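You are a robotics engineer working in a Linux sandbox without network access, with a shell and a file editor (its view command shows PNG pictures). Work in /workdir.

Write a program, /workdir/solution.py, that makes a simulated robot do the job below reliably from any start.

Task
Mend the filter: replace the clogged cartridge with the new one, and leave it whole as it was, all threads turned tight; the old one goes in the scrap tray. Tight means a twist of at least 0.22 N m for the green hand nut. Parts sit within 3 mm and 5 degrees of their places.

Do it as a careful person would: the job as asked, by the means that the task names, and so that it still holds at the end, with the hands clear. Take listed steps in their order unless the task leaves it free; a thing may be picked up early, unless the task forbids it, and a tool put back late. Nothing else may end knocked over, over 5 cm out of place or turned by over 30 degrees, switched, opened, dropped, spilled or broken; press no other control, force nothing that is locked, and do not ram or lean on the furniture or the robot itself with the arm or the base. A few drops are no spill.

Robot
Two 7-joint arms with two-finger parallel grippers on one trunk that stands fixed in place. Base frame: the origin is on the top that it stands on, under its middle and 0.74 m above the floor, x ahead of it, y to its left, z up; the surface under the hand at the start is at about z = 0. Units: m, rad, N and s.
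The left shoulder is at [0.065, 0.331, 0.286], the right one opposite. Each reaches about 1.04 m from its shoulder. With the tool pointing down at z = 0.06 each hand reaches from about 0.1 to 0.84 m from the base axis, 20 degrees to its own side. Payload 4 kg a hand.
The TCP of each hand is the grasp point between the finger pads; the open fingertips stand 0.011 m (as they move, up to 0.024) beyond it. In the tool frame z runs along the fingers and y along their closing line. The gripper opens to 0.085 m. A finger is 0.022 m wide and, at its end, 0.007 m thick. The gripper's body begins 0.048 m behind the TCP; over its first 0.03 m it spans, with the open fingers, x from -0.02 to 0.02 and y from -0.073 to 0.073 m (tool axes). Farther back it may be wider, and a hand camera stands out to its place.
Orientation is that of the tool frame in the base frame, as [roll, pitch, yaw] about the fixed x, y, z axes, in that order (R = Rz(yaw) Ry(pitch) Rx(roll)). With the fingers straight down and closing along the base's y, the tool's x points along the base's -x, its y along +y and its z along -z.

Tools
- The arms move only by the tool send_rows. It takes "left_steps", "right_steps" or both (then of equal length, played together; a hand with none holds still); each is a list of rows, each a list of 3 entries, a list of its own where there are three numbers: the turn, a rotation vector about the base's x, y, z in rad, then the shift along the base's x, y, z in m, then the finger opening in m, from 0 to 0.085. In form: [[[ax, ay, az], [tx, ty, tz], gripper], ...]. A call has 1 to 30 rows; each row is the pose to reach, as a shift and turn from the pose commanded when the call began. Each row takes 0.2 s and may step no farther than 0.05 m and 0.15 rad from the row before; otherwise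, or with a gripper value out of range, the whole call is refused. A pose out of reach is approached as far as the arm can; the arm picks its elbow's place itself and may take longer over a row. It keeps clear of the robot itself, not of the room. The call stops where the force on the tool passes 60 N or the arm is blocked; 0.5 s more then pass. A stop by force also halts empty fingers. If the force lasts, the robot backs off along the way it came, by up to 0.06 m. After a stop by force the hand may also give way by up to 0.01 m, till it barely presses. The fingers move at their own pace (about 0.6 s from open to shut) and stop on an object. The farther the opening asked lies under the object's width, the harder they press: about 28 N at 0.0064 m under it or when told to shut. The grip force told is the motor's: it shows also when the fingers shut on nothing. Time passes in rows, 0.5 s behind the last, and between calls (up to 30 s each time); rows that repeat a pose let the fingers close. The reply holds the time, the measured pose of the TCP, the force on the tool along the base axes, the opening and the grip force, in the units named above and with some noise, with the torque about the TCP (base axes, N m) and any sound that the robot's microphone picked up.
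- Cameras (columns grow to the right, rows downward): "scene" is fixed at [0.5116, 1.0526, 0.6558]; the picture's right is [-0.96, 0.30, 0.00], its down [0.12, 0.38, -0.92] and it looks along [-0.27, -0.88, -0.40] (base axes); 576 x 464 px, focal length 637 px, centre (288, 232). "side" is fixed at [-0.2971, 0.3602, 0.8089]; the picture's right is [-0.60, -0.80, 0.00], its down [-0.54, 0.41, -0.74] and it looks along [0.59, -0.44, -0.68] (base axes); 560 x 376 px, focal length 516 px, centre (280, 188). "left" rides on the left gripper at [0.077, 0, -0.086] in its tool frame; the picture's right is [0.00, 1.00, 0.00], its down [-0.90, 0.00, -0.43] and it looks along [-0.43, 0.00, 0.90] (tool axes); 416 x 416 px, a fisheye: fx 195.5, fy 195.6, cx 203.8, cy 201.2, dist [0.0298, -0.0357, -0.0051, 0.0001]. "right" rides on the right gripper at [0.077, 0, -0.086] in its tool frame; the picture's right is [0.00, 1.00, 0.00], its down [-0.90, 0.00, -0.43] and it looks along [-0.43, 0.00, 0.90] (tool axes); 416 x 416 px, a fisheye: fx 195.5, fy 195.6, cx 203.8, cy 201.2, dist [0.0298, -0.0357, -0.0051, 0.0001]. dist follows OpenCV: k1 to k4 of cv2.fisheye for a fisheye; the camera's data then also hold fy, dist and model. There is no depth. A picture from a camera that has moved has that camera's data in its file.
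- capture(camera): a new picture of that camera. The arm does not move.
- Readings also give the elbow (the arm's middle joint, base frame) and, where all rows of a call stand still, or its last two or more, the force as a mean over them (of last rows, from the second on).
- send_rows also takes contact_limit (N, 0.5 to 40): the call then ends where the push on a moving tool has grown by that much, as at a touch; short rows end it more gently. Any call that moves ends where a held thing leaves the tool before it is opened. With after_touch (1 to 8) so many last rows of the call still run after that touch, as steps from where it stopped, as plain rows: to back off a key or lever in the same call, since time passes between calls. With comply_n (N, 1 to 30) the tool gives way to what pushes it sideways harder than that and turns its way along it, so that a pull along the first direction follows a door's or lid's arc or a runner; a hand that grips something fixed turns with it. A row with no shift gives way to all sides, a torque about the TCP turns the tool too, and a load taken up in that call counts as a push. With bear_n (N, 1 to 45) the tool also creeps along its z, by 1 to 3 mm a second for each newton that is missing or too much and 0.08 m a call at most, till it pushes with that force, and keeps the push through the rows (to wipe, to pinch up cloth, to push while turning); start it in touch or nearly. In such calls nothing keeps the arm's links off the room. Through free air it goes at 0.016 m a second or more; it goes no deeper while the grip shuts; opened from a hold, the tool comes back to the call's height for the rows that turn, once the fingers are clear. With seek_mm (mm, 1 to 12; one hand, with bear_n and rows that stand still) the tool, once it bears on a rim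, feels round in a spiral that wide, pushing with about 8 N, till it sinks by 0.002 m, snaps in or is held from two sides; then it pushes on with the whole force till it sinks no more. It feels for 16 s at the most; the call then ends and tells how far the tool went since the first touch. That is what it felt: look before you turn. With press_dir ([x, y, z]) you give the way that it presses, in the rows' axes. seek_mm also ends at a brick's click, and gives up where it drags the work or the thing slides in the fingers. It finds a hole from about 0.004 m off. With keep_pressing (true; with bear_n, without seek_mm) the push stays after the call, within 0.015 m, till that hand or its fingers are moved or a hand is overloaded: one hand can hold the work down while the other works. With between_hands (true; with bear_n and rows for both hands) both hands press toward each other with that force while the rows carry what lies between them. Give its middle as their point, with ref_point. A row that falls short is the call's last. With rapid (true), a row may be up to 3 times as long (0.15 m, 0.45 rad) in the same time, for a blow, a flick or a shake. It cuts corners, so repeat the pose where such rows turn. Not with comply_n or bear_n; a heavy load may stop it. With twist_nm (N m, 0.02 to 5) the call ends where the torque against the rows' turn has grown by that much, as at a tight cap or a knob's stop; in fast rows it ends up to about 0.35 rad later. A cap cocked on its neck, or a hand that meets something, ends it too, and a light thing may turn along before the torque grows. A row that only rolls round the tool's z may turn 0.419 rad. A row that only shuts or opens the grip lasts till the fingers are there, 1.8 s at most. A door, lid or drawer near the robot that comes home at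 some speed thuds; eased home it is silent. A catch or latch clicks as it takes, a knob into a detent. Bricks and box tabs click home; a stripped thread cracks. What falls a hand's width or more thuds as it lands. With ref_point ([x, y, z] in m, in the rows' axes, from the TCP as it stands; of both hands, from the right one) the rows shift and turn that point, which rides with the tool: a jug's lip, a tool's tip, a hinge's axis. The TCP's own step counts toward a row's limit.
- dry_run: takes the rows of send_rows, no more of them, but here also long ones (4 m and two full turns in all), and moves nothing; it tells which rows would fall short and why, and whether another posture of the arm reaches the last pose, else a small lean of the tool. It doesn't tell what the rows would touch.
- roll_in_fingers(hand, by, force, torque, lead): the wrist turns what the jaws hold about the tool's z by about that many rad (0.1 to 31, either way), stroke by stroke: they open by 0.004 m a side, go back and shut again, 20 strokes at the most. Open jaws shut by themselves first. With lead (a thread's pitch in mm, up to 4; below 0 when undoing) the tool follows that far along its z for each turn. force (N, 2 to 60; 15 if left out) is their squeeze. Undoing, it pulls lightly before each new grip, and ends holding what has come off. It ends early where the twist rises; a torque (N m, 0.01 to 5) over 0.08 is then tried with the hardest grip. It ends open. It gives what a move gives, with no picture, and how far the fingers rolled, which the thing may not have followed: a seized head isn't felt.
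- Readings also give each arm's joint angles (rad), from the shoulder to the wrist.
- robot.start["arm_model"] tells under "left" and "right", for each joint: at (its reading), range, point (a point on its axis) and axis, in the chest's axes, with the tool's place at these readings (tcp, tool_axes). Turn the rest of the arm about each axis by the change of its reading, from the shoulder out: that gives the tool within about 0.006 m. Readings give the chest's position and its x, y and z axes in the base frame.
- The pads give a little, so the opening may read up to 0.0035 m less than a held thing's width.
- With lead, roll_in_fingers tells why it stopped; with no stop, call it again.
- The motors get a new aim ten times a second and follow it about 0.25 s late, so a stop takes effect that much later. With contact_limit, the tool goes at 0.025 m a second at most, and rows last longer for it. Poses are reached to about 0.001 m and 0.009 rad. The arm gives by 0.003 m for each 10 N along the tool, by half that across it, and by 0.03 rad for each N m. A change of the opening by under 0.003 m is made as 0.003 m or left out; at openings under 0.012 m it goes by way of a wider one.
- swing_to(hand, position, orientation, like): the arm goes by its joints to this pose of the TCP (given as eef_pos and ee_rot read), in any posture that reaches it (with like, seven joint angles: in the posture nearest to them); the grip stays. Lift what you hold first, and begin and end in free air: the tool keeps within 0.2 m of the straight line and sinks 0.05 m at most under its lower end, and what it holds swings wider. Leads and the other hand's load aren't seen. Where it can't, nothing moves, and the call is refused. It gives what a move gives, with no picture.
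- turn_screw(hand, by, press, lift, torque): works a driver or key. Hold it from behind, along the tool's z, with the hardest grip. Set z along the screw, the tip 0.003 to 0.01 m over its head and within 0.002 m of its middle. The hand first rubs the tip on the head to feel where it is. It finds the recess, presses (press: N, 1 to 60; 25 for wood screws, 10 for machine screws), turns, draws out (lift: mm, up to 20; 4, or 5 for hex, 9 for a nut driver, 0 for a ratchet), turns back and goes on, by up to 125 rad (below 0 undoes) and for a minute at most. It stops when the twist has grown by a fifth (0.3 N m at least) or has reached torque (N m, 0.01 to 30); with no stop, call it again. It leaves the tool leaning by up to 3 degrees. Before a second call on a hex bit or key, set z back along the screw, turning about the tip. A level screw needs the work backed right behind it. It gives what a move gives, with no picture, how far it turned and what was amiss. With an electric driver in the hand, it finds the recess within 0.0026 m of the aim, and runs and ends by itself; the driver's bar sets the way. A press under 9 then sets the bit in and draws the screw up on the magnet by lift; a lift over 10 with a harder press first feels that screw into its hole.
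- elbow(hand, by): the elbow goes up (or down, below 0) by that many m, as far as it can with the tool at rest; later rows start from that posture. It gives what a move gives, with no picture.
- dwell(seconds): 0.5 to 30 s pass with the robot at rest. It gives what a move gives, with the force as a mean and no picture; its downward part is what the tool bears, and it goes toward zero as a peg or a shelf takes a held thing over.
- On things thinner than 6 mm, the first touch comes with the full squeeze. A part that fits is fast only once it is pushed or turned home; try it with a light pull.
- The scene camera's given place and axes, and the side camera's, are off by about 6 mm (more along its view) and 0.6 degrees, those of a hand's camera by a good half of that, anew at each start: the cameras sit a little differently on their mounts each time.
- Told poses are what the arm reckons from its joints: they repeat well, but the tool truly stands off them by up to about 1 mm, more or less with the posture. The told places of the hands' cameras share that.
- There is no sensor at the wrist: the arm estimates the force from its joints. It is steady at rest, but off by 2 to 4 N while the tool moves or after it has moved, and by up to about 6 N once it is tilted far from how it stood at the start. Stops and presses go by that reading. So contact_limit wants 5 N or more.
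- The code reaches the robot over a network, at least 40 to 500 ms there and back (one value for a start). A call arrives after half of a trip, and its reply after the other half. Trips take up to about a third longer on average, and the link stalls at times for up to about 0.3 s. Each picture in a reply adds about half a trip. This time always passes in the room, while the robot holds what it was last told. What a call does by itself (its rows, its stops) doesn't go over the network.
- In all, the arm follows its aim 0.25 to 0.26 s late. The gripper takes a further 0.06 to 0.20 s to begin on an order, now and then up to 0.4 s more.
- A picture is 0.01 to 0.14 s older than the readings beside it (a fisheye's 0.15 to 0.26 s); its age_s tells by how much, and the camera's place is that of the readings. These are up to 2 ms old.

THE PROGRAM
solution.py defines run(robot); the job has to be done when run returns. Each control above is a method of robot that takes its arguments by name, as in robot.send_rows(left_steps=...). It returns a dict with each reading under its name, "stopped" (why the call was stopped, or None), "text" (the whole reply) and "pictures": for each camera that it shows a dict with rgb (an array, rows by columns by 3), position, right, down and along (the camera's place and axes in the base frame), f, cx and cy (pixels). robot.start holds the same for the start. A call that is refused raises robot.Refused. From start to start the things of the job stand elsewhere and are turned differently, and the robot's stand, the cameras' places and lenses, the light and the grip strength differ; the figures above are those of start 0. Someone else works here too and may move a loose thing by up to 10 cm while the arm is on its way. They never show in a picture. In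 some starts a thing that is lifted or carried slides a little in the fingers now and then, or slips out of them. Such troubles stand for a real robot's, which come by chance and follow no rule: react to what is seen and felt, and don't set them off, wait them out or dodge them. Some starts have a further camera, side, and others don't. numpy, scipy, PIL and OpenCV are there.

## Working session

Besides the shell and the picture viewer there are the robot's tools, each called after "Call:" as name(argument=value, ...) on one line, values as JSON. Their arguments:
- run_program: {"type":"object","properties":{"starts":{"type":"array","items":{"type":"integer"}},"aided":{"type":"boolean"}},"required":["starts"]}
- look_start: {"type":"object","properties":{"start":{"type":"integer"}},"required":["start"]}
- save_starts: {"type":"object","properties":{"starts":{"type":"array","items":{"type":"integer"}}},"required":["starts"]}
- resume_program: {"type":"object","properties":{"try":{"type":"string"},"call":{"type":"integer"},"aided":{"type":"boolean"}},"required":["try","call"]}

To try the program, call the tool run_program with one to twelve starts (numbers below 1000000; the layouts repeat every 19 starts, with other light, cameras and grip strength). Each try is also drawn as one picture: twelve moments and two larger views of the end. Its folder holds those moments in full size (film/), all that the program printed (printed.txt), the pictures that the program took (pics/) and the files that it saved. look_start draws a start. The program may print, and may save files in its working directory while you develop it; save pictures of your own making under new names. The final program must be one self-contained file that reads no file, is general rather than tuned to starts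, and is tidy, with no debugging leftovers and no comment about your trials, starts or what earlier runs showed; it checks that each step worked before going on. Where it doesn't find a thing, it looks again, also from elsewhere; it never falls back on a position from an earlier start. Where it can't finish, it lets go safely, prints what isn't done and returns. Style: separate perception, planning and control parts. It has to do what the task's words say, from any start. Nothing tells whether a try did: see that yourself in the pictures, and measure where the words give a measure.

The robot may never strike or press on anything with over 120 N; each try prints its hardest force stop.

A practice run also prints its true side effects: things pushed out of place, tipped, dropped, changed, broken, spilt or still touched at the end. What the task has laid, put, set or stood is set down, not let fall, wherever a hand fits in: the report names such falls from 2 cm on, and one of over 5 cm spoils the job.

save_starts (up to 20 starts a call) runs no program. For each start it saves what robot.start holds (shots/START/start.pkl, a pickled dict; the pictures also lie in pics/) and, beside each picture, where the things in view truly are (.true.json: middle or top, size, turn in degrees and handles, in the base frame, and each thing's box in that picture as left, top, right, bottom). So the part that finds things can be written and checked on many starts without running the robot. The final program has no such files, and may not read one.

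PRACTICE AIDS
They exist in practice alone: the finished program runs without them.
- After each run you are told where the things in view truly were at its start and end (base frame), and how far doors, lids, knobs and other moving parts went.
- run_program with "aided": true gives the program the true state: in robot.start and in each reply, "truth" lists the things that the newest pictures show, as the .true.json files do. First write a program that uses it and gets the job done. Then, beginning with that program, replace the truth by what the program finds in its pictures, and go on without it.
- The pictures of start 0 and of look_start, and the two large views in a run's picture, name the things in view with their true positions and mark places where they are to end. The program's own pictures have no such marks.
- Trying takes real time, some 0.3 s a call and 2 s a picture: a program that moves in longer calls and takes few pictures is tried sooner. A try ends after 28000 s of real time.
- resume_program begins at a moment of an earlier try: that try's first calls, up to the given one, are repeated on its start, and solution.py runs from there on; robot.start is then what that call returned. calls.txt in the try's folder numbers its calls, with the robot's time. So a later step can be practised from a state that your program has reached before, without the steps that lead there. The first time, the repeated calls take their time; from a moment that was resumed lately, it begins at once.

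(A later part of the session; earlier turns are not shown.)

```bash
cd /workdir && cat src/c_*.py
```

```text
# ---------------------------------------------------------------------------------------------
# Perception
# ---------------------------------------------------------------------------------------------

class View:
    """A picture of a hand camera, as channels that are high on things of one colour."""

    def __init__(self, picture, mount):
        self.picture = picture
        self.set_mount(mount)
        rgb = picture["rgb"].astype(np.float32)
        plain = rgb[(rgb.mean(2) > 40) & (rgb.mean(2) < 220)]
        if len(plain):
            rgb /= np.median(plain / plain.mean(1, keepdims=True), axis=0)
        red, green, blue = rgb.transpose(2, 0, 1)
        grey = rgb.mean(2)
        self.channels = {
            "light": np.log(grey + 20),
            "pale": np.log(red + 60),
            "green": np.minimum(green - red, 2 * (green - blue)) / (grey + 30),
            "blue": np.minimum(blue - red, 4 * (blue - green) + 20) / (grey + 30),
            "red": (red - np.maximum(green, blue)) / (grey + 30),
            "brown": np.minimum(red - blue, 2 * (green - blue)) / (grey + 30),
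        }

    def set_mount(self, mount):
        """Correct the camera's told place by a shift and a turn, both in its own axes."""
        axes = np.stack([self.picture[key] for key in ("right", "down", "along")], axis=1)
        self.eye = np.asarray(self.picture["position"], float) + axes @ mount[:3]
        self.axes = axes @ Rotation.from_rotvec(mount[3:]).as_matrix()

    def project(self, points):
        lens = self.picture
        x, y, z = np.moveaxis((points - self.eye) @ self.axes, -1, 0)
        off = np.hypot(x, y) + 1e-9
        angle = np.arctan2(off, z)
        bent = angle * np.polyval([*lens["dist"][::-1], 1.0], angle ** 2)
        scale = np.where(angle < 1.03, bent, 9.0) / off
        return np.stack([lens["cx"] + lens["f"] * scale * x, lens["cy"] + lens["fy"] * scale * y], -1)

    def sample(self, channel, points):
        """The channel where these points show; NaN outside the picture."""
        u, v = np.moveaxis(self.project(points), -1, 0)
        return ndimage.map_coordinates(self.channels[channel], [v, u], order=1, cval=np.nan)

    def clear_of_fingers(self, points):
        _, down, along = np.moveaxis((points - self.eye) @ self.axes, -1, 0)
        return down < 0.12 * along

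    def pixel_at(self, point):
        return np.linalg.norm(point - self.eye) / self.picture["f"]


@dataclass
class Outline:
    """A level contour across which a channel falls, along the normals. With a depth, it is the
    top of a prism whose sides have the same colour."""
    points: np.ndarray
    normals: np.ndarray
    channel: str
    depth: float = 0.0

    def turned(self, angle):
        turn = Rotation.from_rotvec(UP * angle).as_matrix()
        return replace(self, points=self.points @ turn.T, normals=self.normals @ turn.T)

    def __add__(self, other):
        return replace(self, points=np.r_[self.points, other.points],
                       normals=np.r_[self.normals, other.normals])


def circle(radius, channel, count=36, hole=False, depth=0.0):
    normals = np.array([level(a) for a in np.linspace(0, 2 * math.pi, count, endpoint=False)])
    return Outline(radius * normals, -normals if hole else normals, channel, depth)


def rectangle(length, width, channel, depth=0.0):
    points, normals = [], []
    for turn, (ahead, across, count) in enumerate([(length, width, 6), (width, length, 10)] * 2):
        normal, side = level(turn * math.pi / 2), level((turn + 1) * math.pi / 2)
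        for step in np.linspace(-1, 1, count) * (across / 2 - 0.006):
            points.append(normal * ahead / 2 + side * step)
            normals.append(normal)
    return Outline(np.array(points), np.array(normals), channel, depth)


def grid_about(centre, count, cell):
    steps = np.arange(-count, count + 1) * cell
    x, y = np.meshgrid(steps, steps, indexing="ij")
    return np.stack([x, y, 0 * x], -1) + centre


def match(views, outline, centre, half, band, headings=(0.0,), least=0.45):
    """Where, within half of the centre and at its height, the views show the outline to within
    the band: a list of (share of the outline that shows, place, heading), best first."""
    cell = band / 2.5
    count = math.ceil(half / cell)
    pad = math.ceil((np.linalg.norm(outline.points, axis=1).max() + band) / cell) + 1
    size = 2 * count + 1
    shares = np.zeros((len(views), len(headings), size, size), np.float32)
    for view, share in zip(views, shares):
        plans = np.array([view.sample(outline.channel, grid_about(centre - UP * drop, count + pad, cell))
                          for drop in {0.0, outline.depth}])

        def shifted(offset):
            i, j = np.round(offset[:2] / cell).astype(int) + pad
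            return plans[:, i:i + size, j:j + size]

        for heading, total in zip(headings, share):
            turned = outline.turned(heading)
            for point, normal in zip(turned.points, turned.normals):
                fall = np.nan_to_num(shifted(point - band * normal) - shifted(point + band * normal))
                total += np.clip(fall.max(0) / 0.2, -1, 1) / len(turned.points)
    shares = np.sort(shares, axis=0)[-2:].mean(0)
    shares = ndimage.gaussian_filter(shares, (0, 1, 1), mode="nearest")
    best, grid = shares.max(0), grid_about(centre, count, cell)
    tops = (best == ndimage.maximum_filter(best, 2 * round(0.015 / cell) + 1)) & (best > least)
    found = [(float(best[i, j]), grid[i, j], headings[shares[:, i, j].argmax()])
             for i, j in np.argwhere(tops)]
    return sorted(found, key=lambda entry: -entry[0])


def find_edges(view, channel, points, normals, span):
    """How far along each normal, within the span, the channel falls most steeply, in pixels; and
    how sharp that edge is, from 0 to 1."""
    pixel = view.pixel_at(points.mean(0))
    offsets = np.linspace(-span, span, 41)
    profiles = view.sample(channel, points[:, None] + offsets[:, None] * normals[:, None])
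    falls = np.nan_to_num(-ndimage.gaussian_filter1d(profiles, 14 * pixel / span, axis=1, order=1, mode="nearest"))
    steepest = falls.max(1)
    weights = np.clip(falls - 0.6 * steepest[:, None], 0, None) + 1e-12
    return weights @ offsets / weights.sum(1) / pixel, np.clip(steepest * 500 * pixel / span, 0, 1)


def solve_edges(system, edges, sharpness, slack):
    """Least squares that disregards edges which are off by much more than the slack.
    Gives the solution, and which edges bear it out."""
    trust = sharpness
    for _ in range(8):
        change = np.linalg.lstsq(system * trust[:, None], edges * trust, rcond=1e-9)[0]
        misfit = (edges - system @ change) / slack
        trust = sharpness / np.hypot(1, misfit)
    return change, (abs(misfit) < 1.75) & (sharpness > 0.5)


def fit_outline(view, outline, centre, heading, reach):
    """Slide the outline onto the picture's edges, to a fraction of a pixel.
    Gives its place and heading, or None where the edges don't bear it out."""
    centre, pixel, swell = centre.copy(), view.pixel_at(centre), 0.0
    for span in (reach, 0.6 * reach, 0.6 * reach):
        turned = outline.turned(heading)
        facing = np.sum(turned.normals * (view.eye - centre - turned.points), axis=1) > 0
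        points = centre + turned.points + swell * turned.normals - np.outer(facing, UP * outline.depth)
        system = np.c_[turned.normals[:, :2], np.cross(turned.points, turned.normals)[:, 2], np.ones(len(points))]
        edges, sharpness = find_edges(view, outline.channel, points, turned.normals, span)
        change, agreeing = solve_edges(system / pixel, edges, sharpness, 0.4)
        centre[:2] += change[:2]
        heading, swell = heading + change[2], swell + change[3]
    log("      fit", outline.channel, "agree %.2f swell %.1f px %.2f" % (agreeing.mean(), swell * 1000, pixel * 1000))  # dbg
    return (centre, heading) if agreeing.mean() > 0.5 and abs(swell) < 0.001 + 0.8 * pixel else None


def drum(radius, low, high):
    ring = circle(radius, None, 24).points
    return np.r_[ring + low * UP, ring + high * UP]


def solids(part):
    """The convex solids that make up a part's look from above: their corners, their channel, and
    how many points of their edge to look at."""
    shape, half = part.shape, part.shape.height / 2
    if shape is YOKE:
        box = np.array(list(itertools.product((-1, 1), repeat=3))) * [shape.length / 2, shape.radius, half]
        found = [(box, part.colour, 48)]
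    elif shape is NUT:
        metal = drum(CAP_RADIUS, half, half) if part.pitch < 0.9 else drum(BOSS_RADIUS, -half, BOSS_HEIGHT - half)
        found = [(drum(0.017, BOSS_HEIGHT - half, half), part.colour, 24), (metal, "pale", 20)]
    else:
        found = [(drum(shape.radius, -half, half), part.colour, 44)]
        found += [(drum(PIN_RADIUS, half, half + shape.pin), part.colour, 12)] * bool(shape.pin)
    return [(part.centre + corners @ part.axes.T, channel, count) for corners, channel, count in found]


def silhouette(view, corners, count):
    """Evenly spaced points of a convex solid that lie on its edge in the view, and their normals."""
    rays = corners - view.eye
    sight = rays.mean(0)
    plane = null_space(sight[None])
    flat = rays @ plane / (rays @ sight)[:, None]
    hull = cv2.convexHull(flat.astype(np.float32), returnPoints=False)[:, 0]
    hull = np.r_[hull, hull[0]]
    sides = np.diff(flat[hull], axis=0)
    ends = np.r_[0, np.cumsum(np.linalg.norm(sides, axis=1))]
    index, share = np.divmod(np.interp((np.arange(count) + 0.5) / count * ends[-1], ends, range(len(ends))), 1)
    index = index.astype(int)
    points = corners[hull[index]] + share[:, None] * (corners[hull[index + 1]] - corners[hull[index]])
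    normals = sides[index] @ [[0, -1], [1, 0]] @ plane.T
    return points, normals / np.linalg.norm(normals, axis=1, keepdims=True)


def fit_pose(views, part, propped=False):
    """Move a part till its silhouettes lie on the edges in the views; it keeps its height and tilt
    unless it may be propped on something. Gives the share of the silhouettes that then shows, and
    the part. The bell mirrors its surroundings and has faint edges, so its smooth wall counts too."""
    free = np.array([True, True, propped, True, propped, propped and part.shape is YOKE, True])
    stiffness = np.diag(np.where(free, [1, 1, 30, 1, 4, 3, 3], 1e7))
    for span in (0.012, 0.009, 0.007, 0.005, 0.004, 0.004):
        system, edges, contrasts = [], [], []
        hinges = np.array([UP, level(part.heading + math.pi / 2), part.axes[:, 0]])
        for view, (corners, channel, count) in itertools.product(views, solids(part)):
            points, normals = silhouette(view, corners, count)
            pixel = view.pixel_at(part.centre)
            system.append(np.c_[normals, np.cross(points - part.centre, normals) @ hinges.T,
                                np.full(count, pixel)] / pixel)
            edges.append(find_edges(view, channel, points, normals, span))
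            contrasts.append(view.sample(channel, points - 2 * pixel * normals)
                             - view.sample(channel, points + 2 * pixel * normals))
        change, agreeing = solve_edges(np.vstack([*system, stiffness]),
                                       *np.hstack([*edges, [np.zeros(len(free)), np.ones(len(free))]]), 0.6)
        change *= free
        part = replace(part, centre=part.centre + change[:3], heading=part.heading + change[3],
                       pitch=part.pitch + change[4], roll=part.roll + change[5])
    showing = agreeing[:-len(free)] * np.clip(np.nan_to_num(np.concatenate(contrasts)) / 0.2, 0, 1)
    if part.shape is BELL:
        showing = showing * (0.6 + np.mean([smoothness(view, part) for view in views]))
    return showing.mean(), part


def smoothness(view, part):
    """The share of a round part's near side on which the light varies smoothly along its axis."""
    across = np.cross(part.axis, view.eye - part.centre)
    across *= part.shape.radius / np.linalg.norm(across)
    angles = np.linspace(-1, 1, 9)[:, None]
    arc = part.centre + np.sin(angles) * across + np.cos(angles) * np.cross(across, part.axis)
    light = view.sample("light", arc + np.linspace(-0.4, 0.4, 11)[:, None, None] * part.shape.height * part.axis)
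    return np.mean(abs(np.diff(light, 2, axis=0)) < 0.06)


def top_outline(part):
    """The outline by which the top of an upright part is measured."""
    shape = part.shape
    if shape is NUT:
        return circle(CAP_RADIUS, "pale")
    if shape is YOKE:
        return rectangle(shape.length, 2 * shape.radius, "blue", depth=shape.height)
    if shape is BELL:
        return circle(shape.radius, "light", 48)
    return circle(BORE_RADIUS, "light", hole=True)


def colour_agrees(view, part):
    """Tell the two cartridges apart, and an upright nut from any other pale spot."""
    ring = part.centre + circle(0.0115, part.colour).points @ part.axes.T
    if part.shape is NUT and part.pitch == UPRIGHT:
        return np.mean(view.sample("green", ring + UP * part.half_height) > 0.03) > 0.6
    if part.shape is CARTRIDGE:
        body = ring + np.linspace(-0.02, 0.04, 5)[:, None, None] * part.axis
        return (np.median(view.sample("brown", body)) > 0.11) == (part.colour == "brown")
    return True


def lobe_heading(view, nut):
    """The direction of one of a nut's six lobes."""
    ring = circle(NUT.radius, "green", 72)
    green = np.nan_to_num(view.sample("green", nut.centre + 0.01 * UP + ring.points))
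    return np.angle(green @ (ring.normals[:, 0] + 1j * ring.normals[:, 1]) ** 6) / 6


def match_top(view, part, half):
    """Where, roughly, the view shows the top of an upright part, close to where it is thought to be."""
    headings = [part.heading + turn for turn in ((-0.2, -0.1, 0, 0.1, 0.2) if part.shape.length else (0,))]
    return match([view], top_outline(part), part.centre + UP * part.half_height, half, 0.0035, headings)


def measure(view, part, half=0.015):
    """The part as this view shows it, close to how it is thought to rest, or None."""
    if not part.upright:
        share, seen = fit_pose([view], part)
        log("      pose %.2f" % share)  # dbg
        half_hidden = share > 0.3 and apart(seen.centre, part.centre) < 0.004
        return seen if share > 0.5 else part if half_hidden else None
    for share, place, heading in match_top(view, part, half)[:2]:
        log("      match", part.name, round(share, 2), (place * 1000).round(1))  # dbg
        fitted = fit_outline(view, top_outline(part), place, heading, 0.004)
        if fitted:
            seen = part.resting(at_height(fitted[0], part.foot), fitted[1])
            if part.shape is NUT:
                seen.heading = lobe_heading(view, seen)
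            if colour_agrees(view, seen):
                return seen
    return None


def measure_gripped(view, part):
    """The part as it shows between the fingers, or None if it has moved since it was measured. The
    long edges of the yoke would hide a small move, so its best match in a wide window decides."""
    seen = measure(view, part)
    for share, place, _ in match_top(view, part, max(0.015, part.shape.length / 3))[:1]:
        if apart(place, part.centre) < 0.007 and (seen or share > 0.7):
            return seen or part
    return None


def find_studs(view):
    """The tops of two nuts that stand on a blue yoke, or None."""
    knob = circle(NUT.radius, "green", 24)
    knobs = [place for _, place, _ in match([view], knob, at_height(view.eye, NUT_TOP - 0.008), 0.3, 0.007)]
    for first, second in itertools.combinations(knobs, 2):
        line = at_height(first, NUT.seat) + np.linspace(0.25, 0.75, 15)[:, None] * (second - first)
        if abs(apart(first, second) - STUD_SPACING) < 0.015 and np.mean(view.sample("blue", line) > 0.15) > 0.3:
            return np.array(sorted([at_height(first, NUT_TOP), at_height(second, NUT_TOP)], key=lambda p: p[1]))
    return None


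def calibrate(views, studs):
    """From views of both nuts, find how the camera sits on the hand and where the studs are.
    Gives (mount, studs), or None where the views don't agree."""
    sightings = []
    for view, (index, stud) in itertools.product(views, enumerate(studs)):
        nut = measure(view, Part("nut", NUT, "green", stud - UP * NUT.height / 2), 0.016)
        if nut:
            sightings.append((view, index, view.project(at_height(nut.centre, NUT_TOP))))
    if len(sightings) < 8:
        return None

    def places(values):
        return np.c_[values[6:].reshape(2, 2), [NUT_TOP, NUT_TOP]]

    def misfits(values):
        for view in views:
            view.set_mount(values[:6])
        tops = places(values)
        pixels = np.concatenate([view.project(tops[index]) - pixel for view, index, pixel in sightings])
        return np.r_[pixels / 0.4, values[:3] / 0.006, values[3:6] / 0.01,
                     (apart(*tops) - STUD_SPACING) / 0.0003]

    best = least_squares(misfits, np.r_[np.zeros(6), studs[:, :2].ravel()], x_scale=0.001, loss="soft_l1").x
    return (best[:6], places(best)) if np.median(abs(misfits(best))) < 1.0 else None


def find_tray(views, near, half):
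    outline = rectangle(TRAY_SIDE, TRAY_SIDE, "red", depth=TRAY_RIM)
    found = match(views, outline, at_height(near, TRAY_RIM), half, 0.012, np.radians(range(0, 90, 6)), 0.5)
    return Tray(at_height(found[0][1], 0.0), found[0][2]) if found else None


class TableMap:
    """The bench seen from above, in cells.
    foreign: how far each cell lies inside a large bright thing, or inside what no view shows.
    room: how far each cell lies inside the bare table that reaches in between the arms, abreast of the filter."""

    CELL = 0.005

    def __init__(self, views, centre):
        self.grid = grid_about(at_height(centre, 0.0), 130, self.CELL)
        distance = np.linalg.norm(self.grid - at_height(centre, 0.0), axis=-1)
        plans = np.array([np.where(view.clear_of_fingers(self.grid), view.sample("light", self.grid), np.nan)
                          for view in views])
        plans -= np.nanpercentile(plans[:, distance < 0.25], 25, axis=1)[:, None, None]
        shown = ~np.isnan(plans)
        bright = [self.large_hulls((plan > 0.85) & (distance > 0.11)) for plan in plans] & shown
        hidden = bright.sum(0) >= 0.55 * shown.sum(0)
        self.foreign = self.depth(hidden & (self.depth(self.depth(hidden) < 0.06) < 0.1))

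        ahead, aside = (self.slope(plans, order) for order in ((1, 0), (0, 1)))
        crosswise = (ahead > 0.02) & (ahead > 3 * aside)
        brinks = ndimage.uniform_filter1d(crosswise.astype(float), round(0.5 / self.CELL), axis=1) > 0.4
        steep = (np.hypot(ahead, aside) > 0.04) | brinks
        edges, _ = ndimage.label(steep | hidden, np.ones((3, 3)))
        room = self.depth((edges == 0) | (np.bincount(edges.ravel())[edges] < 20))
        patches, _ = ndimage.label(room > 0.02)
        abreast = (abs(self.grid[..., 0] - centre[0]) < 0.13) & (abs(self.grid[..., 1]) < 0.33)
        near = np.isin(patches, patches[abreast & (patches > 0)])
        self.room = np.where(self.depth(~near) < 0.02, room, 0.0)

    def is_inside(self, point):
        """Whether the point is ahead of the robot, and the bare table is seen to reach farther."""
        ways = [level(turn) for turn in (0.0, math.pi / 2, -math.pi / 2)]
        return point[0] > -0.05 and all(self.extent(way) > point @ way for way in ways)

    def extent(self, direction):
        """How far the bare table is seen to reach in this direction, ahead of the arms' columns."""
        return np.max(self.grid[(self.room > 0) & (self.grid[..., 0] > 0.15)] @ direction, initial=-1.0)

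    @staticmethod
    def slope(plans, order):
        slopes = [abs(ndimage.gaussian_filter(plan, 1.0, order, truncate=2)) for plan in plans]
        return np.ma.median(np.ma.masked_invalid(slopes), axis=0).filled(1.0)

    def depth(self, mask):
        return ndimage.distance_transform_edt(mask) * self.CELL

    def large_hulls(self, mask):
        hulls = np.zeros(mask.shape, np.uint8)
        for blob in cv2.findContours(mask.astype(np.uint8), cv2.RETR_EXTERNAL, cv2.CHAIN_APPROX_SIMPLE)[0]:
            if cv2.contourArea(blob) * self.CELL ** 2 > 0.004:
                cv2.fillConvexPoly(hulls, cv2.convexHull(blob), 1)
        return hulls > 0

    def rule_out(self, place, radius):
        self.room = np.clip(np.linalg.norm(self.grid - at_height(place, 0.0), axis=-1) - radius, 0.0, self.room)

    def room_at(self, points):
        cells = np.round((points[..., :2] - self.grid[0, 0, :2]) / self.CELL).astype(int)
        return self.room[tuple(np.moveaxis(np.clip(cells, 0, len(self.room) - 1), -1, 0))]


def guesses(views, part, pitch, near, half):
    """Where the views suggest that the part rests with this pitch, with its foot as high as the
    point that it is near: a list of (share of its outline that shows, part), best first."""
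    shape, headings, band = part.shape, np.radians(range(0, 180, 6)), 0.005
    if shape is YOKE:
        outline, height, band = top_outline(part), shape.height, 0.007
    elif pitch == UPRIGHT:
        outline, height, headings = circle(shape.radius, part.colour, 54), shape.height, (0.0,)
        if shape is CARTRIDGE:
            outline += top_outline(part)
    elif shape is NUT:
        outline, height = rectangle(shape.height - BOSS_HEIGHT, 2 * shape.radius, part.colour), shape.radius
    else:
        outline, height, band = rectangle(shape.height, 2 * shape.radius, part.colour), shape.radius, 0.007
    return [(share, part.resting(at_height(place, near[2]), heading, pitch))
            for share, place, heading in match(views, outline, near + height * UP, half, band, headings, 0.55)]


def recognise(views, guess):
    """How the part rests about the guessed place, as two close views show it, or None."""
    shape, foot = guess.shape, at_height(guess.centre, guess.foot)
    if guess.looks_round and shape is not NUT:
        first, second = (measure(view, guess) for view in views)
        return first if first and second and apart(first.centre, second.centre) < 0.005 else None
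    if shape is NUT:
        rests = [guess.resting(foot, 0.0, pitch) for pitch in (UPRIGHT, UPSIDE_DOWN)]
        rests += [guess.resting(foot, turn * math.pi / 4, LYING) for turn in range(8)]
    else:
        turns = (0.0, math.pi) if shape.pin else (0.0,)
        rolls = (0.0, 1.1, -1.1, math.pi / 2) if shape is YOKE else (0.0,)
        rests = [replace(guess, roll=roll).resting(foot + shift * guess.line, guess.heading + turn, guess.pitch)
                 for shift, turn, roll in itertools.product((0.0, 0.012, -0.012), turns, rolls)]
    fits = [fit_pose(views, rest) for rest in rests]
    if max(share for share, _ in fits) < 0.85:
        props = [(0.005, 0.0), (0.03, 0.0)] + [(0.02, 0.45), (0.02, -0.45)] * (shape is not NUT)
        for rest, (lift, tilt) in itertools.product(rests, props):
            start = replace(rest, centre=rest.centre + lift * UP, pitch=rest.pitch + tilt)
            share, part = fit_pose(views, start, True)
            if max(0.0, guess.foot - 0.04) - 0.01 < part.foot < guess.foot + 0.05:
                fits.append((share - 0.1, part.straightened()))
    share, part = max(fits, key=lambda fit: fit[0] - 0.05 * bool(fit[1].roll))
    log("      recognise %.2f" % share, part_text(part))  # dbg
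    if part.upright:
        part = measure(views[0], part) or part
    return part if share > 0.55 and colour_agrees(views[0], part) else None
```

```bash
cd /workdir && cat src/f_job.py
```

```text
# ---------------------------------------------------------------------------------------------
# The job
# ---------------------------------------------------------------------------------------------

FIRST_LOOKS = [(0.26, 0.0), (0.26, 0.15), (0.26, -0.15), (0.4, 0.0), (0.18, 0.0), (0.4, 0.2), (0.4, -0.2)]
STROKE = 4 * LOBE
MOST_STROKES = 16
SQUEEZE = 0.01             # of the opening under a part's width, for the full grip
SPIRAL = [np.zeros(3)] * 2 + [radius * level(2 * math.pi * index / count)
                              for radius, count in ((0.0018, 6), (0.0036, 10)) for index in range(count)]


class Mender:
    """One arm works at a time, while the other is parked."""

    def __init__(self, robot):
        self.arms = {side: Arm(robot, side) for side in SIDES}
        self.arm = self.main = self.bench = None
        unknown = np.zeros(3)
        self.nuts = [Part(f"{which} nut", NUT, "green", unknown, stud=index)
                     for index, which in enumerate(("right", "left"))]
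        self.yoke = Part("yoke", YOKE, "blue", unknown)
        self.bell = Part("bell", BELL, "light", unknown)
        self.old = Part("clogged cartridge", CARTRIDGE, "brown", unknown)
        self.new = Part("new cartridge", CARTRIDGE, "light", unknown, lost=True)

    def steps(self):
        return [("look at the bench", self.survey, None),
                *[(f"take off the {part.name}", self.take_off, part) for part in (*self.nuts, self.yoke, self.bell)],
                ("scrap the clogged cartridge", self.scrap, self.old),
                *[(f"fit the {part.name}", self.fit, part) for part in (self.new, self.bell, self.yoke)],
                *[(f"screw on the {nut.name}", self.screw_on, nut) for nut in self.nuts],
                *[(f"check that the {nut.name} is tight", self.retighten, nut) for nut in self.nuts],
                ("check that the clogged cartridge is in the tray", self.check_scrap, self.old)]

    def persist(self, step, part):
        """Do a step; after a mishap, free the hand and begin it again."""
        for attempts_left in reversed(range(6)):
            try:
                return step(part) if part else step()
            except Trouble as trouble:
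                print(f"Trouble: {trouble}.")
                log("TROUBLE", trouble)  # dbg
                self.free_hand()
                if not attempts_left:
                    raise

    def free_hand(self):
        """Set down whatever is held, open the fingers, and rise."""
        arm = self.arm
        with suppress(Trouble):
            if arm and arm.hold:
                self.put_aside()
        with suppress(Trouble):
            if arm and arm.hold:
                arm.feel(arm.pose.at(0.02))
                arm.hold.part.lose(arm.position)
                arm.hold = None
            if arm:
                arm.fingers(min(WIDEST, arm.gap + 0.025))
                arm.move(arm.pose.at(max(arm.position[2], 0.23)))

    def withdraw(self):
        with suppress(Trouble):
            if self.arm:
                self.arm.swing(PARKED)

    # ----- getting about

    def use(self, side):
        arm = self.arms[side]
        if arm is not self.arm:
            for other in self.arms.values():
                if other is not arm:
                    other.swing(PARKED)
            self.arm = None
            arm.swing(READY)
            self.arm = arm
        return arm

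    def go(self, options, what, standoff=lambda pose: pose):
        """Go to the standoff of the cheapest option that an arm reaches, and give that option.
        An arm that reaches none of its best options from where it is starts afresh from its ready posture."""
        options = sorted((option for option in options if option.cost < math.inf), key=lambda option: option.cost)
        for side in dict.fromkeys(option.side for option in options):
            arm, own = self.use(side), [option for option in options if option.side == side]
            best = [option for option in own[:20] if option.cost < own[0].cost + 0.8]
            for index, option in enumerate(best + own[:60]):
                if index == len(best):
                    log("    afresh")  # dbg
                    arm.swing(READY)
                opening = arm.opening if arm.hold else option.opening
                way = self.bench.route(arm.pose, standoff(option.pose), opening, arm.hold)
                if arm.reaches([*way, option.pose]):
                    log("  go", what, side, "cost %.2f" % option.cost, pose_text(option.pose), len(way))  # dbg
                    arm.move(way[0])
                    arm.mind_elbow()
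                    arm.opening = opening
                    arm.move(*way[1:], settle=2)
                    return option
        raise Unreachable(f"no hand gets to {what}")

    def look_at(self, point, height):
        sides = [self.arm.side] if self.arm.hold else SIDES
        options = [replace(option, cost=option.cost + 2 * (side != self.arm.side))
                   for side in sides for option in self.bench.lookouts(side, point, height)]
        self.go(options, "a lookout")
        return self.arm.look()

    # ----- finding things

    def survey(self):
        """Find the filter with each hand's camera and calibrate that on it; then map the bench."""
        studs, views = {}, []
        for side in ("right", "left"):
            studs[side], high = self.study_filter(self.use(side))
            views += high
        centre = studs["left"].mean(0)
        tray = find_tray(views, centre, 0.35)
        self.bench = Bench(studs, TableMap(views, centre), tray or Tray(centre, 0.0))
        self.bench.parts = [*self.nuts, self.yoke, self.bell, self.old, self.new]
        for side, arm in self.arms.items():
            arm.width = self.bench.width[side]
        for part in self.bench.parts[:-1]:
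            part.become(self.bench.seat(part, self.arm.side))
        if not tray:
            self.locate_tray()
        self.main = max(SIDES, key=lambda side: apart(shoulder(side), self.bench.tray.centre))
        self.new.lose(centre)
        for _, guess in guesses(views, self.new, UPRIGHT, self.bench.centre, 0.35)[:1]:
            self.new.become(guess)
        if self.new.lost:
            self.search(self.new)
        log("survey", studs, self.bench.tray, self.main, self.new.centre)  # dbg

    @staticmethod
    def study_filter(arm):
        """Gives the studs' tops, and views of the bench from high up."""
        def view(point, height, yaw, offset=CAMERA_OFFSET):
            goal = Pose.of(arm.side, at_height(point, height) + offset * level(yaw), yaw)
            if not (within_reach(arm.side, goal) and arm.reaches([goal])):
                return []
            arm.move(goal, settle=2)
            return [arm.look()]

        arm.opening, sign = WIDEST, SIDES[arm.side]
        for point in FIRST_LOOKS:
            high = view(point, 0.36, math.pi)
            studs = find_studs(high[0]) if high else None
            if studs is None:
                continue
            centre = studs.mean(0)
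            neutral = neutral_yaw(arm.side, centre)
            for yaw in (math.pi, sign * math.pi / 2):
                high += view(centre + [0.06, -0.2 * sign, 0], 0.36, yaw)
            arm.move(Pose(at_height(centre, 0.36), neutral + 2.2 * sign))
            close = [seen for turn in (2.2, 0.75, -0.75, -2.2)
                     for seen in view(centre, 0.225, neutral + turn * sign, 0.03)]
            high += view(centre, 0.34, neutral - 2.0 * sign, 0.03)
            calibration = calibrate([high[0], *close, high[-1]], studs)
            if calibration:
                arm.mount, studs = calibration
                for seen in high:
                    seen.set_mount(arm.mount)
                return studs, high
        raise Trouble("the filter is not to be seen")

    def places_to_look(self, near):
        """The given place, others round about it, and then the rest of the table."""
        table, points = self.bench.table, [at_height(near, 0.0)]
        for distance, turn in itertools.product((0.12, 0.27), (0.0, 2.1, -2.1, 1.05, -1.05, math.pi)):
            point = points[0] + distance * level(turn)
            if point[0] > 0.05 or table.room_at(point) > 0.03:
                points.append(point)
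        for point in sorted(table.grid[table.room > 0.05][::11], key=lambda point: apart(point, near)):
            if point[0] > 0.05 and all(apart(point, other) > 0.2 for other in points):
                points.append(point)
        return points

    def locate_tray(self):
        for point in self.places_to_look(self.bench.tray.centre):
            with suppress(Unreachable):
                tray = find_tray([self.look_at(point, 0.33)], point, 0.2)
                if tray:
                    self.bench.tray = tray
                    return
        raise Trouble("the scrap tray is not to be seen")

    def search(self, part):
        """Look for a lost part from above, first where it was last, then round about: on the filter
        and on the table, upright and toppled. Have a close look at the likeliest finds."""
        seat, tried = self.bench.seat(part, self.arm.side), []
        over_seat = at_height(seat.centre, seat.foot + THREAD_LENGTH * (part.shape is NUT))
        for point in self.places_to_look(part.centre):
            with suppress(Unreachable):
                view = self.look_at(point, 0.3)
                found = guesses([view], part, UPRIGHT, over_seat, max(0.03, part.shape.length / 2))
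                found += guesses([view], part, UPRIGHT, point, 0.35)
                if part.shape is not YOKE:
                    found += guesses([view], part, LYING, point, 0.35)
                found = [(share, guess) for share, guess in found if self.bench.in_sight(guess, view.eye)]
                looks = len(tried) + 2
                for share, guess in sorted(found, key=lambda entry: -entry[0]):
                    fresh = all(np.linalg.norm(guess.centre - other.centre) >= 0.01 for other in tried)
                    if fresh and len(tried) < looks:
                        tried.append(guess)
                        log("  guess %.2f" % share, part_text(guess))  # dbg
                        if self.inspect(part, guess):
                            return
        raise Trouble(f"the {part.name} is not to be seen")

    def inspect(self, part, guess):
        """Look at a find from two sides; True if it is the part."""
        foot = at_height(guess.centre, max(guess.foot, self.bench.ground(guess.centre)))
        views = []
        for turn in (math.pi / 2, -math.pi / 2, 0.0, math.pi):
            with suppress(Unreachable):
                if len(views) < 2:
                    views.append(self.look_at(foot + 0.055 * level(guess.heading + turn), max(0.17, guess.top + 0.07)))
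        seen = recognise(views, guess.resting(foot, guess.heading, guess.pitch)) if len(views) == 2 else None
        if seen and all(np.linalg.norm(seen.centre - other.centre) > 0.02 for other in self.bench.parts
                        if other.shape is part.shape and not other.lost):
            log("  found", part_text(seen))  # dbg
            part.become(seen)
        return not part.lost

    def sight(self, part):
        """Look whether the part is about where it is thought to be, and note where exactly."""
        seen = measure(self.arm.look(), part)
        log("  sight", part_text(part), "->", seen and part_text(seen))  # dbg
        if seen:
            part.become(seen)
        else:
            part.lose(part.centre)
        return seen is not None

    # ----- taking and putting

    def approach(self, part):
        """Hover over the part until it is seen to be under the hand; gives the pose to grasp it in.
        A part that cannot be taken as it rests is pushed first, or its neighbour is put aside."""
        for _ in range(6):
            if part.lost:
                self.search(part)
            options = self.bench.ways_to_get(part, self.main)
            blocker = None if options else self.bench.blocker(part)
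            if blocker:
                self.bench.table.rule_out(blocker.centre, 0.07)
                self.take_off(blocker)
                continue
            option = self.go(options, f"the {part.name}", lambda pose: hover_over(part, pose))
            part.become(option.rest)
            if option.push is not None:
                self.push(part, option)
            elif not self.sight(part):
                self.bench.failures.append(option.pose)
            elif apart(part.centre, option.rest.centre) < 0.006:
                turn = 0.0 if part.looks_round else part.heading - option.rest.heading
                return replace(option.pose.shifted(part.centre - option.rest.centre), yaw=option.pose.yaw + turn)
        raise Trouble(f"the {part.name} is not where it was seen")

    def push(self, part, option):
        arm, hover = self.arm, self.arm.pose
        log("  push", part_text(part), option.push)  # dbg
        self.bench.failures.append(option.pose)
        part.lose(part.centre + option.push)
        if not arm.feel(option.pose, 0.005):
            arm.feel(option.pose.shifted(option.push), limit=10.0)
            arm.move(arm.pose.shifted(-0.15 * option.push))
        arm.move(arm.pose.at(hover.position[2]))

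    def grip(self, part, grasp):
        arm = self.arm
        arm.move(grasp, settle=1)
        arm.fingers(part.width - SQUEEZE)
        if part.roll:
            part.roll = math.pi / 2 if arm.gap < (YOKE.height + YOKE.width) / 2 else 0.0
        if not arm.holds(part):
            self.miss(part, grasp, "did not close on")

    def miss(self, part, grasp, how):
        self.bench.failures.append(grasp)
        part.lose(part.centre)
        raise Trouble(f"the fingers {how} the {part.name}")

    def close_on(self, part):
        grasp = self.approach(part)
        if self.arm.feel(grasp, 0.005, 8.0):
            if self.arm.position[2] > grasp.position[2] + 0.006:
                self.miss(part, grasp, "met something on their way to")
            grasp = grasp.at(self.arm.position[2] + 0.002)
        self.grip(part, grasp)

    def pick(self, part):
        """Take the part as it rests, and free it from the filter if it is on it. True if it is then
        held so squarely that it can be fitted."""
        self.close_on(part)
        arm, fitted = self.arm, self.bench.on_filter(part)
        aside = (part.centre + UP * (part.shape.grip - part.half_height) - arm.position) @ arm.axes
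        square = fitted or (self.bench.stands_free(part) and abs(arm.pose.lean) < 0.1 and np.all(abs(aside) < 0.004))
        if fitted and part.shape is NUT:
            self.unscrew(part)
        else:
            part.centre = part.centre - aside[1] * at_height(arm.axes[:, 1], 0.0)
            if square and not part.shape.shaded:
                self.check_grip(part)
            arm.hold = Hold.of(part, arm.pose)
        if fitted and arm.feel(arm.pose.shifted(UP * max(0.002, part.shape.entry + 0.005 - part.foot)), 0.005, 15.0):
            arm.hold = None
            part.lose(part.centre)
            raise Trouble(f"the {part.name} sticks")
        return square

    def check_grip(self, part):
        """See that the part is between the fingers as it should be, and note where exactly."""
        seen = measure_gripped(self.arm.look(), part)
        log("  in hand", part_text(part), "->", seen and part_text(seen))  # dbg
        if not seen:
            self.miss(part, self.arm.pose, "are not seen to hold")
        part.become(seen)

    def pick_upright(self, part):
        """Take the part upright and straight from above; stand it on a better spot first if need be."""
        for _ in range(5):
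            if self.pick(part):
                return
            self.put_aside()
        raise Trouble(f"the {part.name} cannot be taken upright")

    def lower(self, pose, past=0.004):
        """Feel down to a pose in which the held part should rest; gives how far short it stopped."""
        self.arm.feel(pose.shifted(-past * UP))
        log("  lower short %.1f" % ((self.arm.position[2] - pose.position[2]) * 1000), self.arm.stopped)  # dbg
        return self.arm.position[2] - pose.position[2]

    def set_down(self, option):
        """Set the held part down from above. False, still holding it, if something is in the way
        or nothing is there to bear it."""
        if self.arm.feel(option.pose.shifted(0.03 * UP), 0.005) or self.lower(option.pose, 0.012) < -0.009:
            return False
        self.let_go(option.rest)
        return True

    def let_go(self, rest):
        """Open the fingers, rise, and see that the part stays as it should."""
        arm, part = self.arm, self.arm.hold.part
        arm.hold = None
        part.become(rest)
        arm.fingers(opening_for(part))
        arm.move(hover_over(part, arm.pose), settle=2)
        if part.upright:
            self.sight(part)
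        else:
            part.lose(part.centre)

    def put_aside(self):
        arm, part = self.arm, self.arm.hold.part
        for _ in range(4):
            option = self.go(self.bench.spots(arm.hold, arm.side), "a free spot",
                             lambda pose: pose.shifted(0.13 * UP))
            if self.set_down(option):
                if part.lost:
                    self.search(part)
                return
            self.bench.table.rule_out(option.rest.centre, 0.06)
        raise Trouble(f"there is no spot for the {part.name}")

    def insert(self, part, foot):
        """Lower the held part into its seat until its foot is about at this height. Where it lands
        on a rim, try again a little to each side. Gives the part as it then rests."""
        arm = self.arm
        seat = self.bench.seat(part, arm.side)
        yaws = [seat.heading, seat.heading + math.pi] if part.shape.length else self.bench.yaws()
        option = self.go(self.bench.puts(arm.hold, arm.side, at_height(seat.centre, foot), yaws),
                         "the filter", lambda pose: pose.shifted(UP * (part.shape.entry + 0.02 - foot)))
        arm.feel(option.pose.shifted(UP * (part.shape.entry - foot + 0.002)), 0.005)
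        for offset in SPIRAL:
            pose = option.pose.shifted(offset)
            above = arm.position[2] + 0.003
            arm.move(arm.pose.at(above), pose.at(above), settle=1)
            short = self.lower(pose)
            if short < (part.shape.entry - foot) / 3:
                if part.shape is BELL and short > 0.002:
                    self.centre_over_seat(part, seat)
                return option.rest
            seen = None if part.shape.shaded else measure(arm.look(), option.rest)
            log("  seated?", part_text(option.rest), "->", seen and part_text(seen))  # dbg
            if seen and apart(seen.centre, seat.centre) < 0.002:
                return option.rest
        raise Trouble(f"the {part.name} does not go into its seat")

    def centre_over_seat(self, part, seat):
        """Grip the part that stands on the rim of its seat from two sides in turn, so that it sinks
        in when it is let go."""
        arm = self.arm
        hold, arm.hold = arm.hold, None
        part.become(seat)
        between_studs = arm.pose.yaw - wrap(arm.pose.yaw - seat.heading, math.pi)
        for turn in (math.pi / 4, -math.pi / 4):
            arm.fingers(opening_for(part))
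            self.grip(part, Pose(at_height(seat.centre, arm.position[2]), between_studs + turn))
        arm.hold = hold

    # ----- turning nuts

    def regrip(self, nut, lobes, foot):
        """Open, turn by so many of the nut's lobes, and grip it again with its foot at this height."""
        arm = self.arm
        nut.become(nut.resting(at_height(self.bench.seat(nut, arm.side).centre, foot)))
        arm.fingers(opening_for(nut))
        arm.roll(lobes * LOBE)
        self.grip(nut, grasp_of(arm.side, nut, arm.pose.yaw))

    def unscrew(self, nut):
        """Turn the gripped nut stroke by stroke until it follows a light pull."""
        arm = self.arm
        end = neutral_yaw(arm.side, nut.centre) + STROKE / 2
        for _ in range(MOST_STROKES):
            hold, turn = Hold.of(nut, arm.pose), end - arm.pose.yaw
            arm.roll(turn)
            height = arm.position[2]
            arm.move(arm.pose.shifted(0.004 * UP), settle=2)
            foot = min(nut.foot + THREAD_PITCH * turn / (2 * math.pi), NUT.seat + THREAD_LENGTH)
            log("  undo rise %.1f gap %.1f" % ((arm.position[2] - height) * 1000, arm.gap * 1000))  # dbg
            if arm.position[2] > height + 0.0018 and arm.holds(nut):
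                nut.become(nut.resting(at_height(nut.centre, foot)))
                arm.hold = hold
                return
            self.regrip(nut, -round(STROKE / LOBE), foot)
        raise Trouble(f"the {nut.name} does not come off")

    def tighten(self, nut):
        """Turn the gripped nut down stroke by stroke, in short steps near its seat. It is tight once
        it stays behind and its lobes force the fingers apart: against the full grip, that takes
        about twice the 0.22 N m that is asked."""
        arm = self.arm
        neutral = neutral_yaw(arm.side, nut.centre)
        for _ in range(MOST_STROKES):
            turn = max(0.0, arm.pose.yaw - neutral + STROKE / 2)
            steps = 1 if nut.foot > NUT.seat + THREAD_PITCH else math.ceil(turn / 0.3)
            narrowest = arm.gap
            for _ in range(steps):
                arm.roll(-turn / steps)
                narrowest = min(narrowest, arm.gap)
                log("  do up", pose_text(arm.pose), "twist %.2f gap %.1f" % (arm.twist, arm.gap * 1000), arm.stopped)  # dbg
                if arm.gap > narrowest + 0.0015:
                    return
            foot = max(nut.foot - THREAD_PITCH * turn / (2 * math.pi), NUT.seat)
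            self.regrip(nut, round((neutral + STROKE / 2 - arm.pose.yaw - 0.3) / LOBE), foot)
        raise Trouble(f"the {nut.name} does not get tight")

    def leave_nut(self, nut):
        """Let go of the tightened nut and see that it is down on the yoke."""
        arm = self.arm
        seat = self.bench.seat(nut, arm.side)
        nut.become(seat)
        arm.fingers(opening_for(nut))
        arm.move(hover_over(nut, arm.pose), settle=2)
        if not self.sight(nut) or apart(nut.centre, seat.centre) > 0.0016:
            raise Trouble(f"the {nut.name} is not seen down on the yoke")

    # ----- the steps

    def take_off(self, part):
        self.pick(part)
        self.put_aside()

    def scrap(self, part):
        try:
            self.pick_upright(part)
        except Unreachable:
            if self.arm.hold or part.lost or not self.bench.tray.holds(part.centre, 0.01):
                raise
            return
        arm, bench = self.arm, self.bench
        for _ in range(3):
            aim = at_height(bench.tray.centre, TRAY_FLOOR)
            option = self.go(bench.puts(arm.hold, arm.side, aim, bench.yaws()), "the tray",
                             lambda pose: pose.shifted(0.13 * UP))
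            tray = find_tray([arm.look()], aim, 0.03)
            log("  tray", bench.tray, tray)  # dbg
            if not tray:
                self.locate_tray()
            elif tray.holds(aim, 0.04) and self.set_down(option):
                return
            else:
                bench.tray = tray
        raise Trouble(f"the {part.name} cannot be set into the tray")

    def check_scrap(self, part):
        self.locate_tray()
        if part.lost or not self.sight(part):
            self.search(part)
        if not self.bench.tray.holds(part.centre, 0.01):
            self.scrap(part)

    def fit(self, part):
        self.pick_upright(part)
        self.let_go(self.insert(part, part.shape.seat))
        if part.lost or apart(part.centre, self.bench.seat(part, self.arm.side).centre) > 0.0025:
            raise Trouble(f"the {part.name} is not seen in its seat")

    def screw_on(self, nut):
        self.pick_upright(nut)
        nut.become(self.insert(nut, NUT.seat + THREAD_LENGTH))
        self.arm.hold = None
        self.tighten(nut)
        self.leave_nut(nut)

    def retighten(self, nut):
        self.close_on(nut)
        self.tighten(nut)
        self.leave_nut(nut)


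def run(robot):
    mender = Mender(robot)
    steps = mender.steps()
    for index, (what, step, part) in enumerate(steps):
        log("STEP", what)  # dbg
        try:
            mender.persist(step, part)
        except Trouble:
            print("Not done: " + "; ".join(what for what, _, _ in steps[index:]) + ".")
            break
    else:
        print("The filter is mended.")
    mender.withdraw()
```

```bash
cd /workdir && cat off.py; cat build.py; ls runs/039_start212/pics/*.png | sed 's/.*\///' | sort -n | tr '\n' ' '; ls runs/039_start212
```

```text
import glob,pickle,re,time,os
exec(''.join(open(f).read()+'\n' for f in sorted(glob.glob('/workdir/src/*.py'))))
VERB=[False]
def log(*a):
    if VERB[0]: print(*a)
np.set_printoptions(precision=4, suppress=True, linewidth=200)
def pose_text(p): return '%s yaw %.0f lean %.0f' % ((p.position * 1000).round(), math.degrees(p.yaw), math.degrees(p.lean))
def part_text(p): return '%s %s h %.1f p %.0f' % (p.name, (p.centre * 1000).round(1), math.degrees(p.heading), math.degrees(p.pitch)) + (' r %.0f' % math.degrees(p.roll) if p.roll else '')
def load_views(folder):
    out=[]
    with open(folder+'/views.pkl','rb') as f:
        while True:
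            try: out.append(pickle.load(f))
            except EOFError: return out
import sys,glob,re
mode=sys.argv[1] if len(sys.argv)>1 else 'debug'
files=sorted(glob.glob('/workdir/src/*.py')); parts=[open(f).read().strip('\n') for f in files]
if mode=='final':
    text='\n\n\n'.join(parts)+'\n'
    text=''.join(l for l in text.splitlines(True) if not l.rstrip().endswith('# dbg'))
    assert 'log(' not in text.replace('np.log(','') and 'dbg' not in text
else:
    parts.insert(1,open('/workdir/dbg.py').read())
    parts.append('_look=Arm.look\nArm.look=lambda self: note_view(self,_look(self))')
    parts+= [open(f).read() for f in sys.argv[2:]]
    text='\n\n\n'.join(parts)+'\n'
compile(text,'solution.py','exec')
open('/workdir/solution.py','w').write(text); print(mode,len(text.splitlines()),'lines')
000_left.png 000_right.png 000_scene.png 000_side.png 008_right.png 012_right.png 015_right.png 021_right.png 025_right.png 028_right.png 032_right.png 036_right.png 043_left.png 046_left.png 050_left.png 055_left.png 059_left.png 062_left.png 066_left.png 070_left.png 077_left.png 162_left.png 166_left.png 244_left.png 248_left.png 253_left.png 265_left.png 269_left.png 283_left.png 287_left.png 292_left.png 297_left.png 302_left.png 307_left.png 311_left.png 320_left.png 326_left.png 331_left.png 335_left.png 339_left.png 343_left.png 347_left.png 351_left.png 356_left.png 360_left.png 364_left.png 368_left.png 372_left.png 376_left.png 380_left.png 385_left.png 389_left.png 393_left.png 397_left.png 401_left.png 405_left.png 409_left.png 414_left.png 418_left.png 423_left.png 428_left.png 432_left.png 436_left.png 441_left.png 445_left.png 449_left.png 453_left.png 457_left.png 461_left.png 465_left.png 470_left.png 474_left.png 479_left.png 483_left.png 488_left.png 492_left.png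 498_left.png 503_left.png 507_left.png 511_left.png 515_left.png 519_left.png 523_left.png 528_left.png 532_left.png 536_left.png 540_left.png 544_left.png 548_left.png 554_left.png 559_left.png 566_left.png 570_left.png 574_left.png 578_left.png 582_left.png 586_left.png 590_left.png 594_left.png 599_left.png 603_left.png 611_right.png 616_right.png 620_right.png 624_right.png 629_right.png 633_right.png 637_right.png 641_right.png 645_right.png 649_right.png 656_left.png 660_left.png 665_left.png 669_left.png 673_left.png 683_left.png 687_left.png 691_left.png 695_left.png 699_left.png 703_left.png 708_left.png 712_left.png 716_left.png 720_left.png 724_left.png 728_left.png 732_left.png 736_left.png 740_left.png 744_left.png 748_left.png 752_left.png 757_left.png 761_left.png 765_left.png 769_left.png 773_left.png 777_left.png 781_left.png 785_left.png 789_left.png 793_left.png 797_left.png 802_left.png 808_left.png 812_left.png 816_left.png 820_left.png 824_left.png 828_left.png 832_left.png 836_left.png 840_left.png 844_left.png 848_left.png 852_left.png 857_left.png 861_left.png 866_left.png 870_left.png 875_left.png 880_left.png 884_left.png 888_left.png 892_left.png 896_left.png 901_left.png 905_left.png 909_left.png 913_left.png 917_left.png 921_left.png 925_left.png 934_left.png 938_left.png 943_left.png 949_left.png 953_left.png 957_left.png 962_left.png 966_left.png 970_left.png 974_left.png 978_left.png 982_left.png 990_right.png 996_right.png 1000_right.png 1004_right.png 1008_right.png 1012_right.png 1016_right.png 1020_right.png 1024_right.png 1028_right.png 1035_left.png 1040_left.png 1044_left.png 1049_left.png 1053_left.png 1060_left.png 1064_left.png 1068_left.png 1072_left.png 1076_left.png 1080_left.png 1084_left.png 1094_left.png 1100_left.png 1104_left.png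 1109_left.png 1113_left.png 1117_left.png 1121_left.png 1125_left.png 1135_left.png 1139_left.png 1152_left.png 1156_left.png 1160_left.png 1170_left.png 1174_left.png 1178_left.png 1252_left.png 1259_left.png 1263_left.png 1270_left.png 1273_left.png 1276_left.png 1346_left.png 1352_left.png 1361_left.png 1365_left.png 1375_left.png 1380_left.png 1381_left.png calls.txt
film
film.png
pics
printed.txt
solution.py
```

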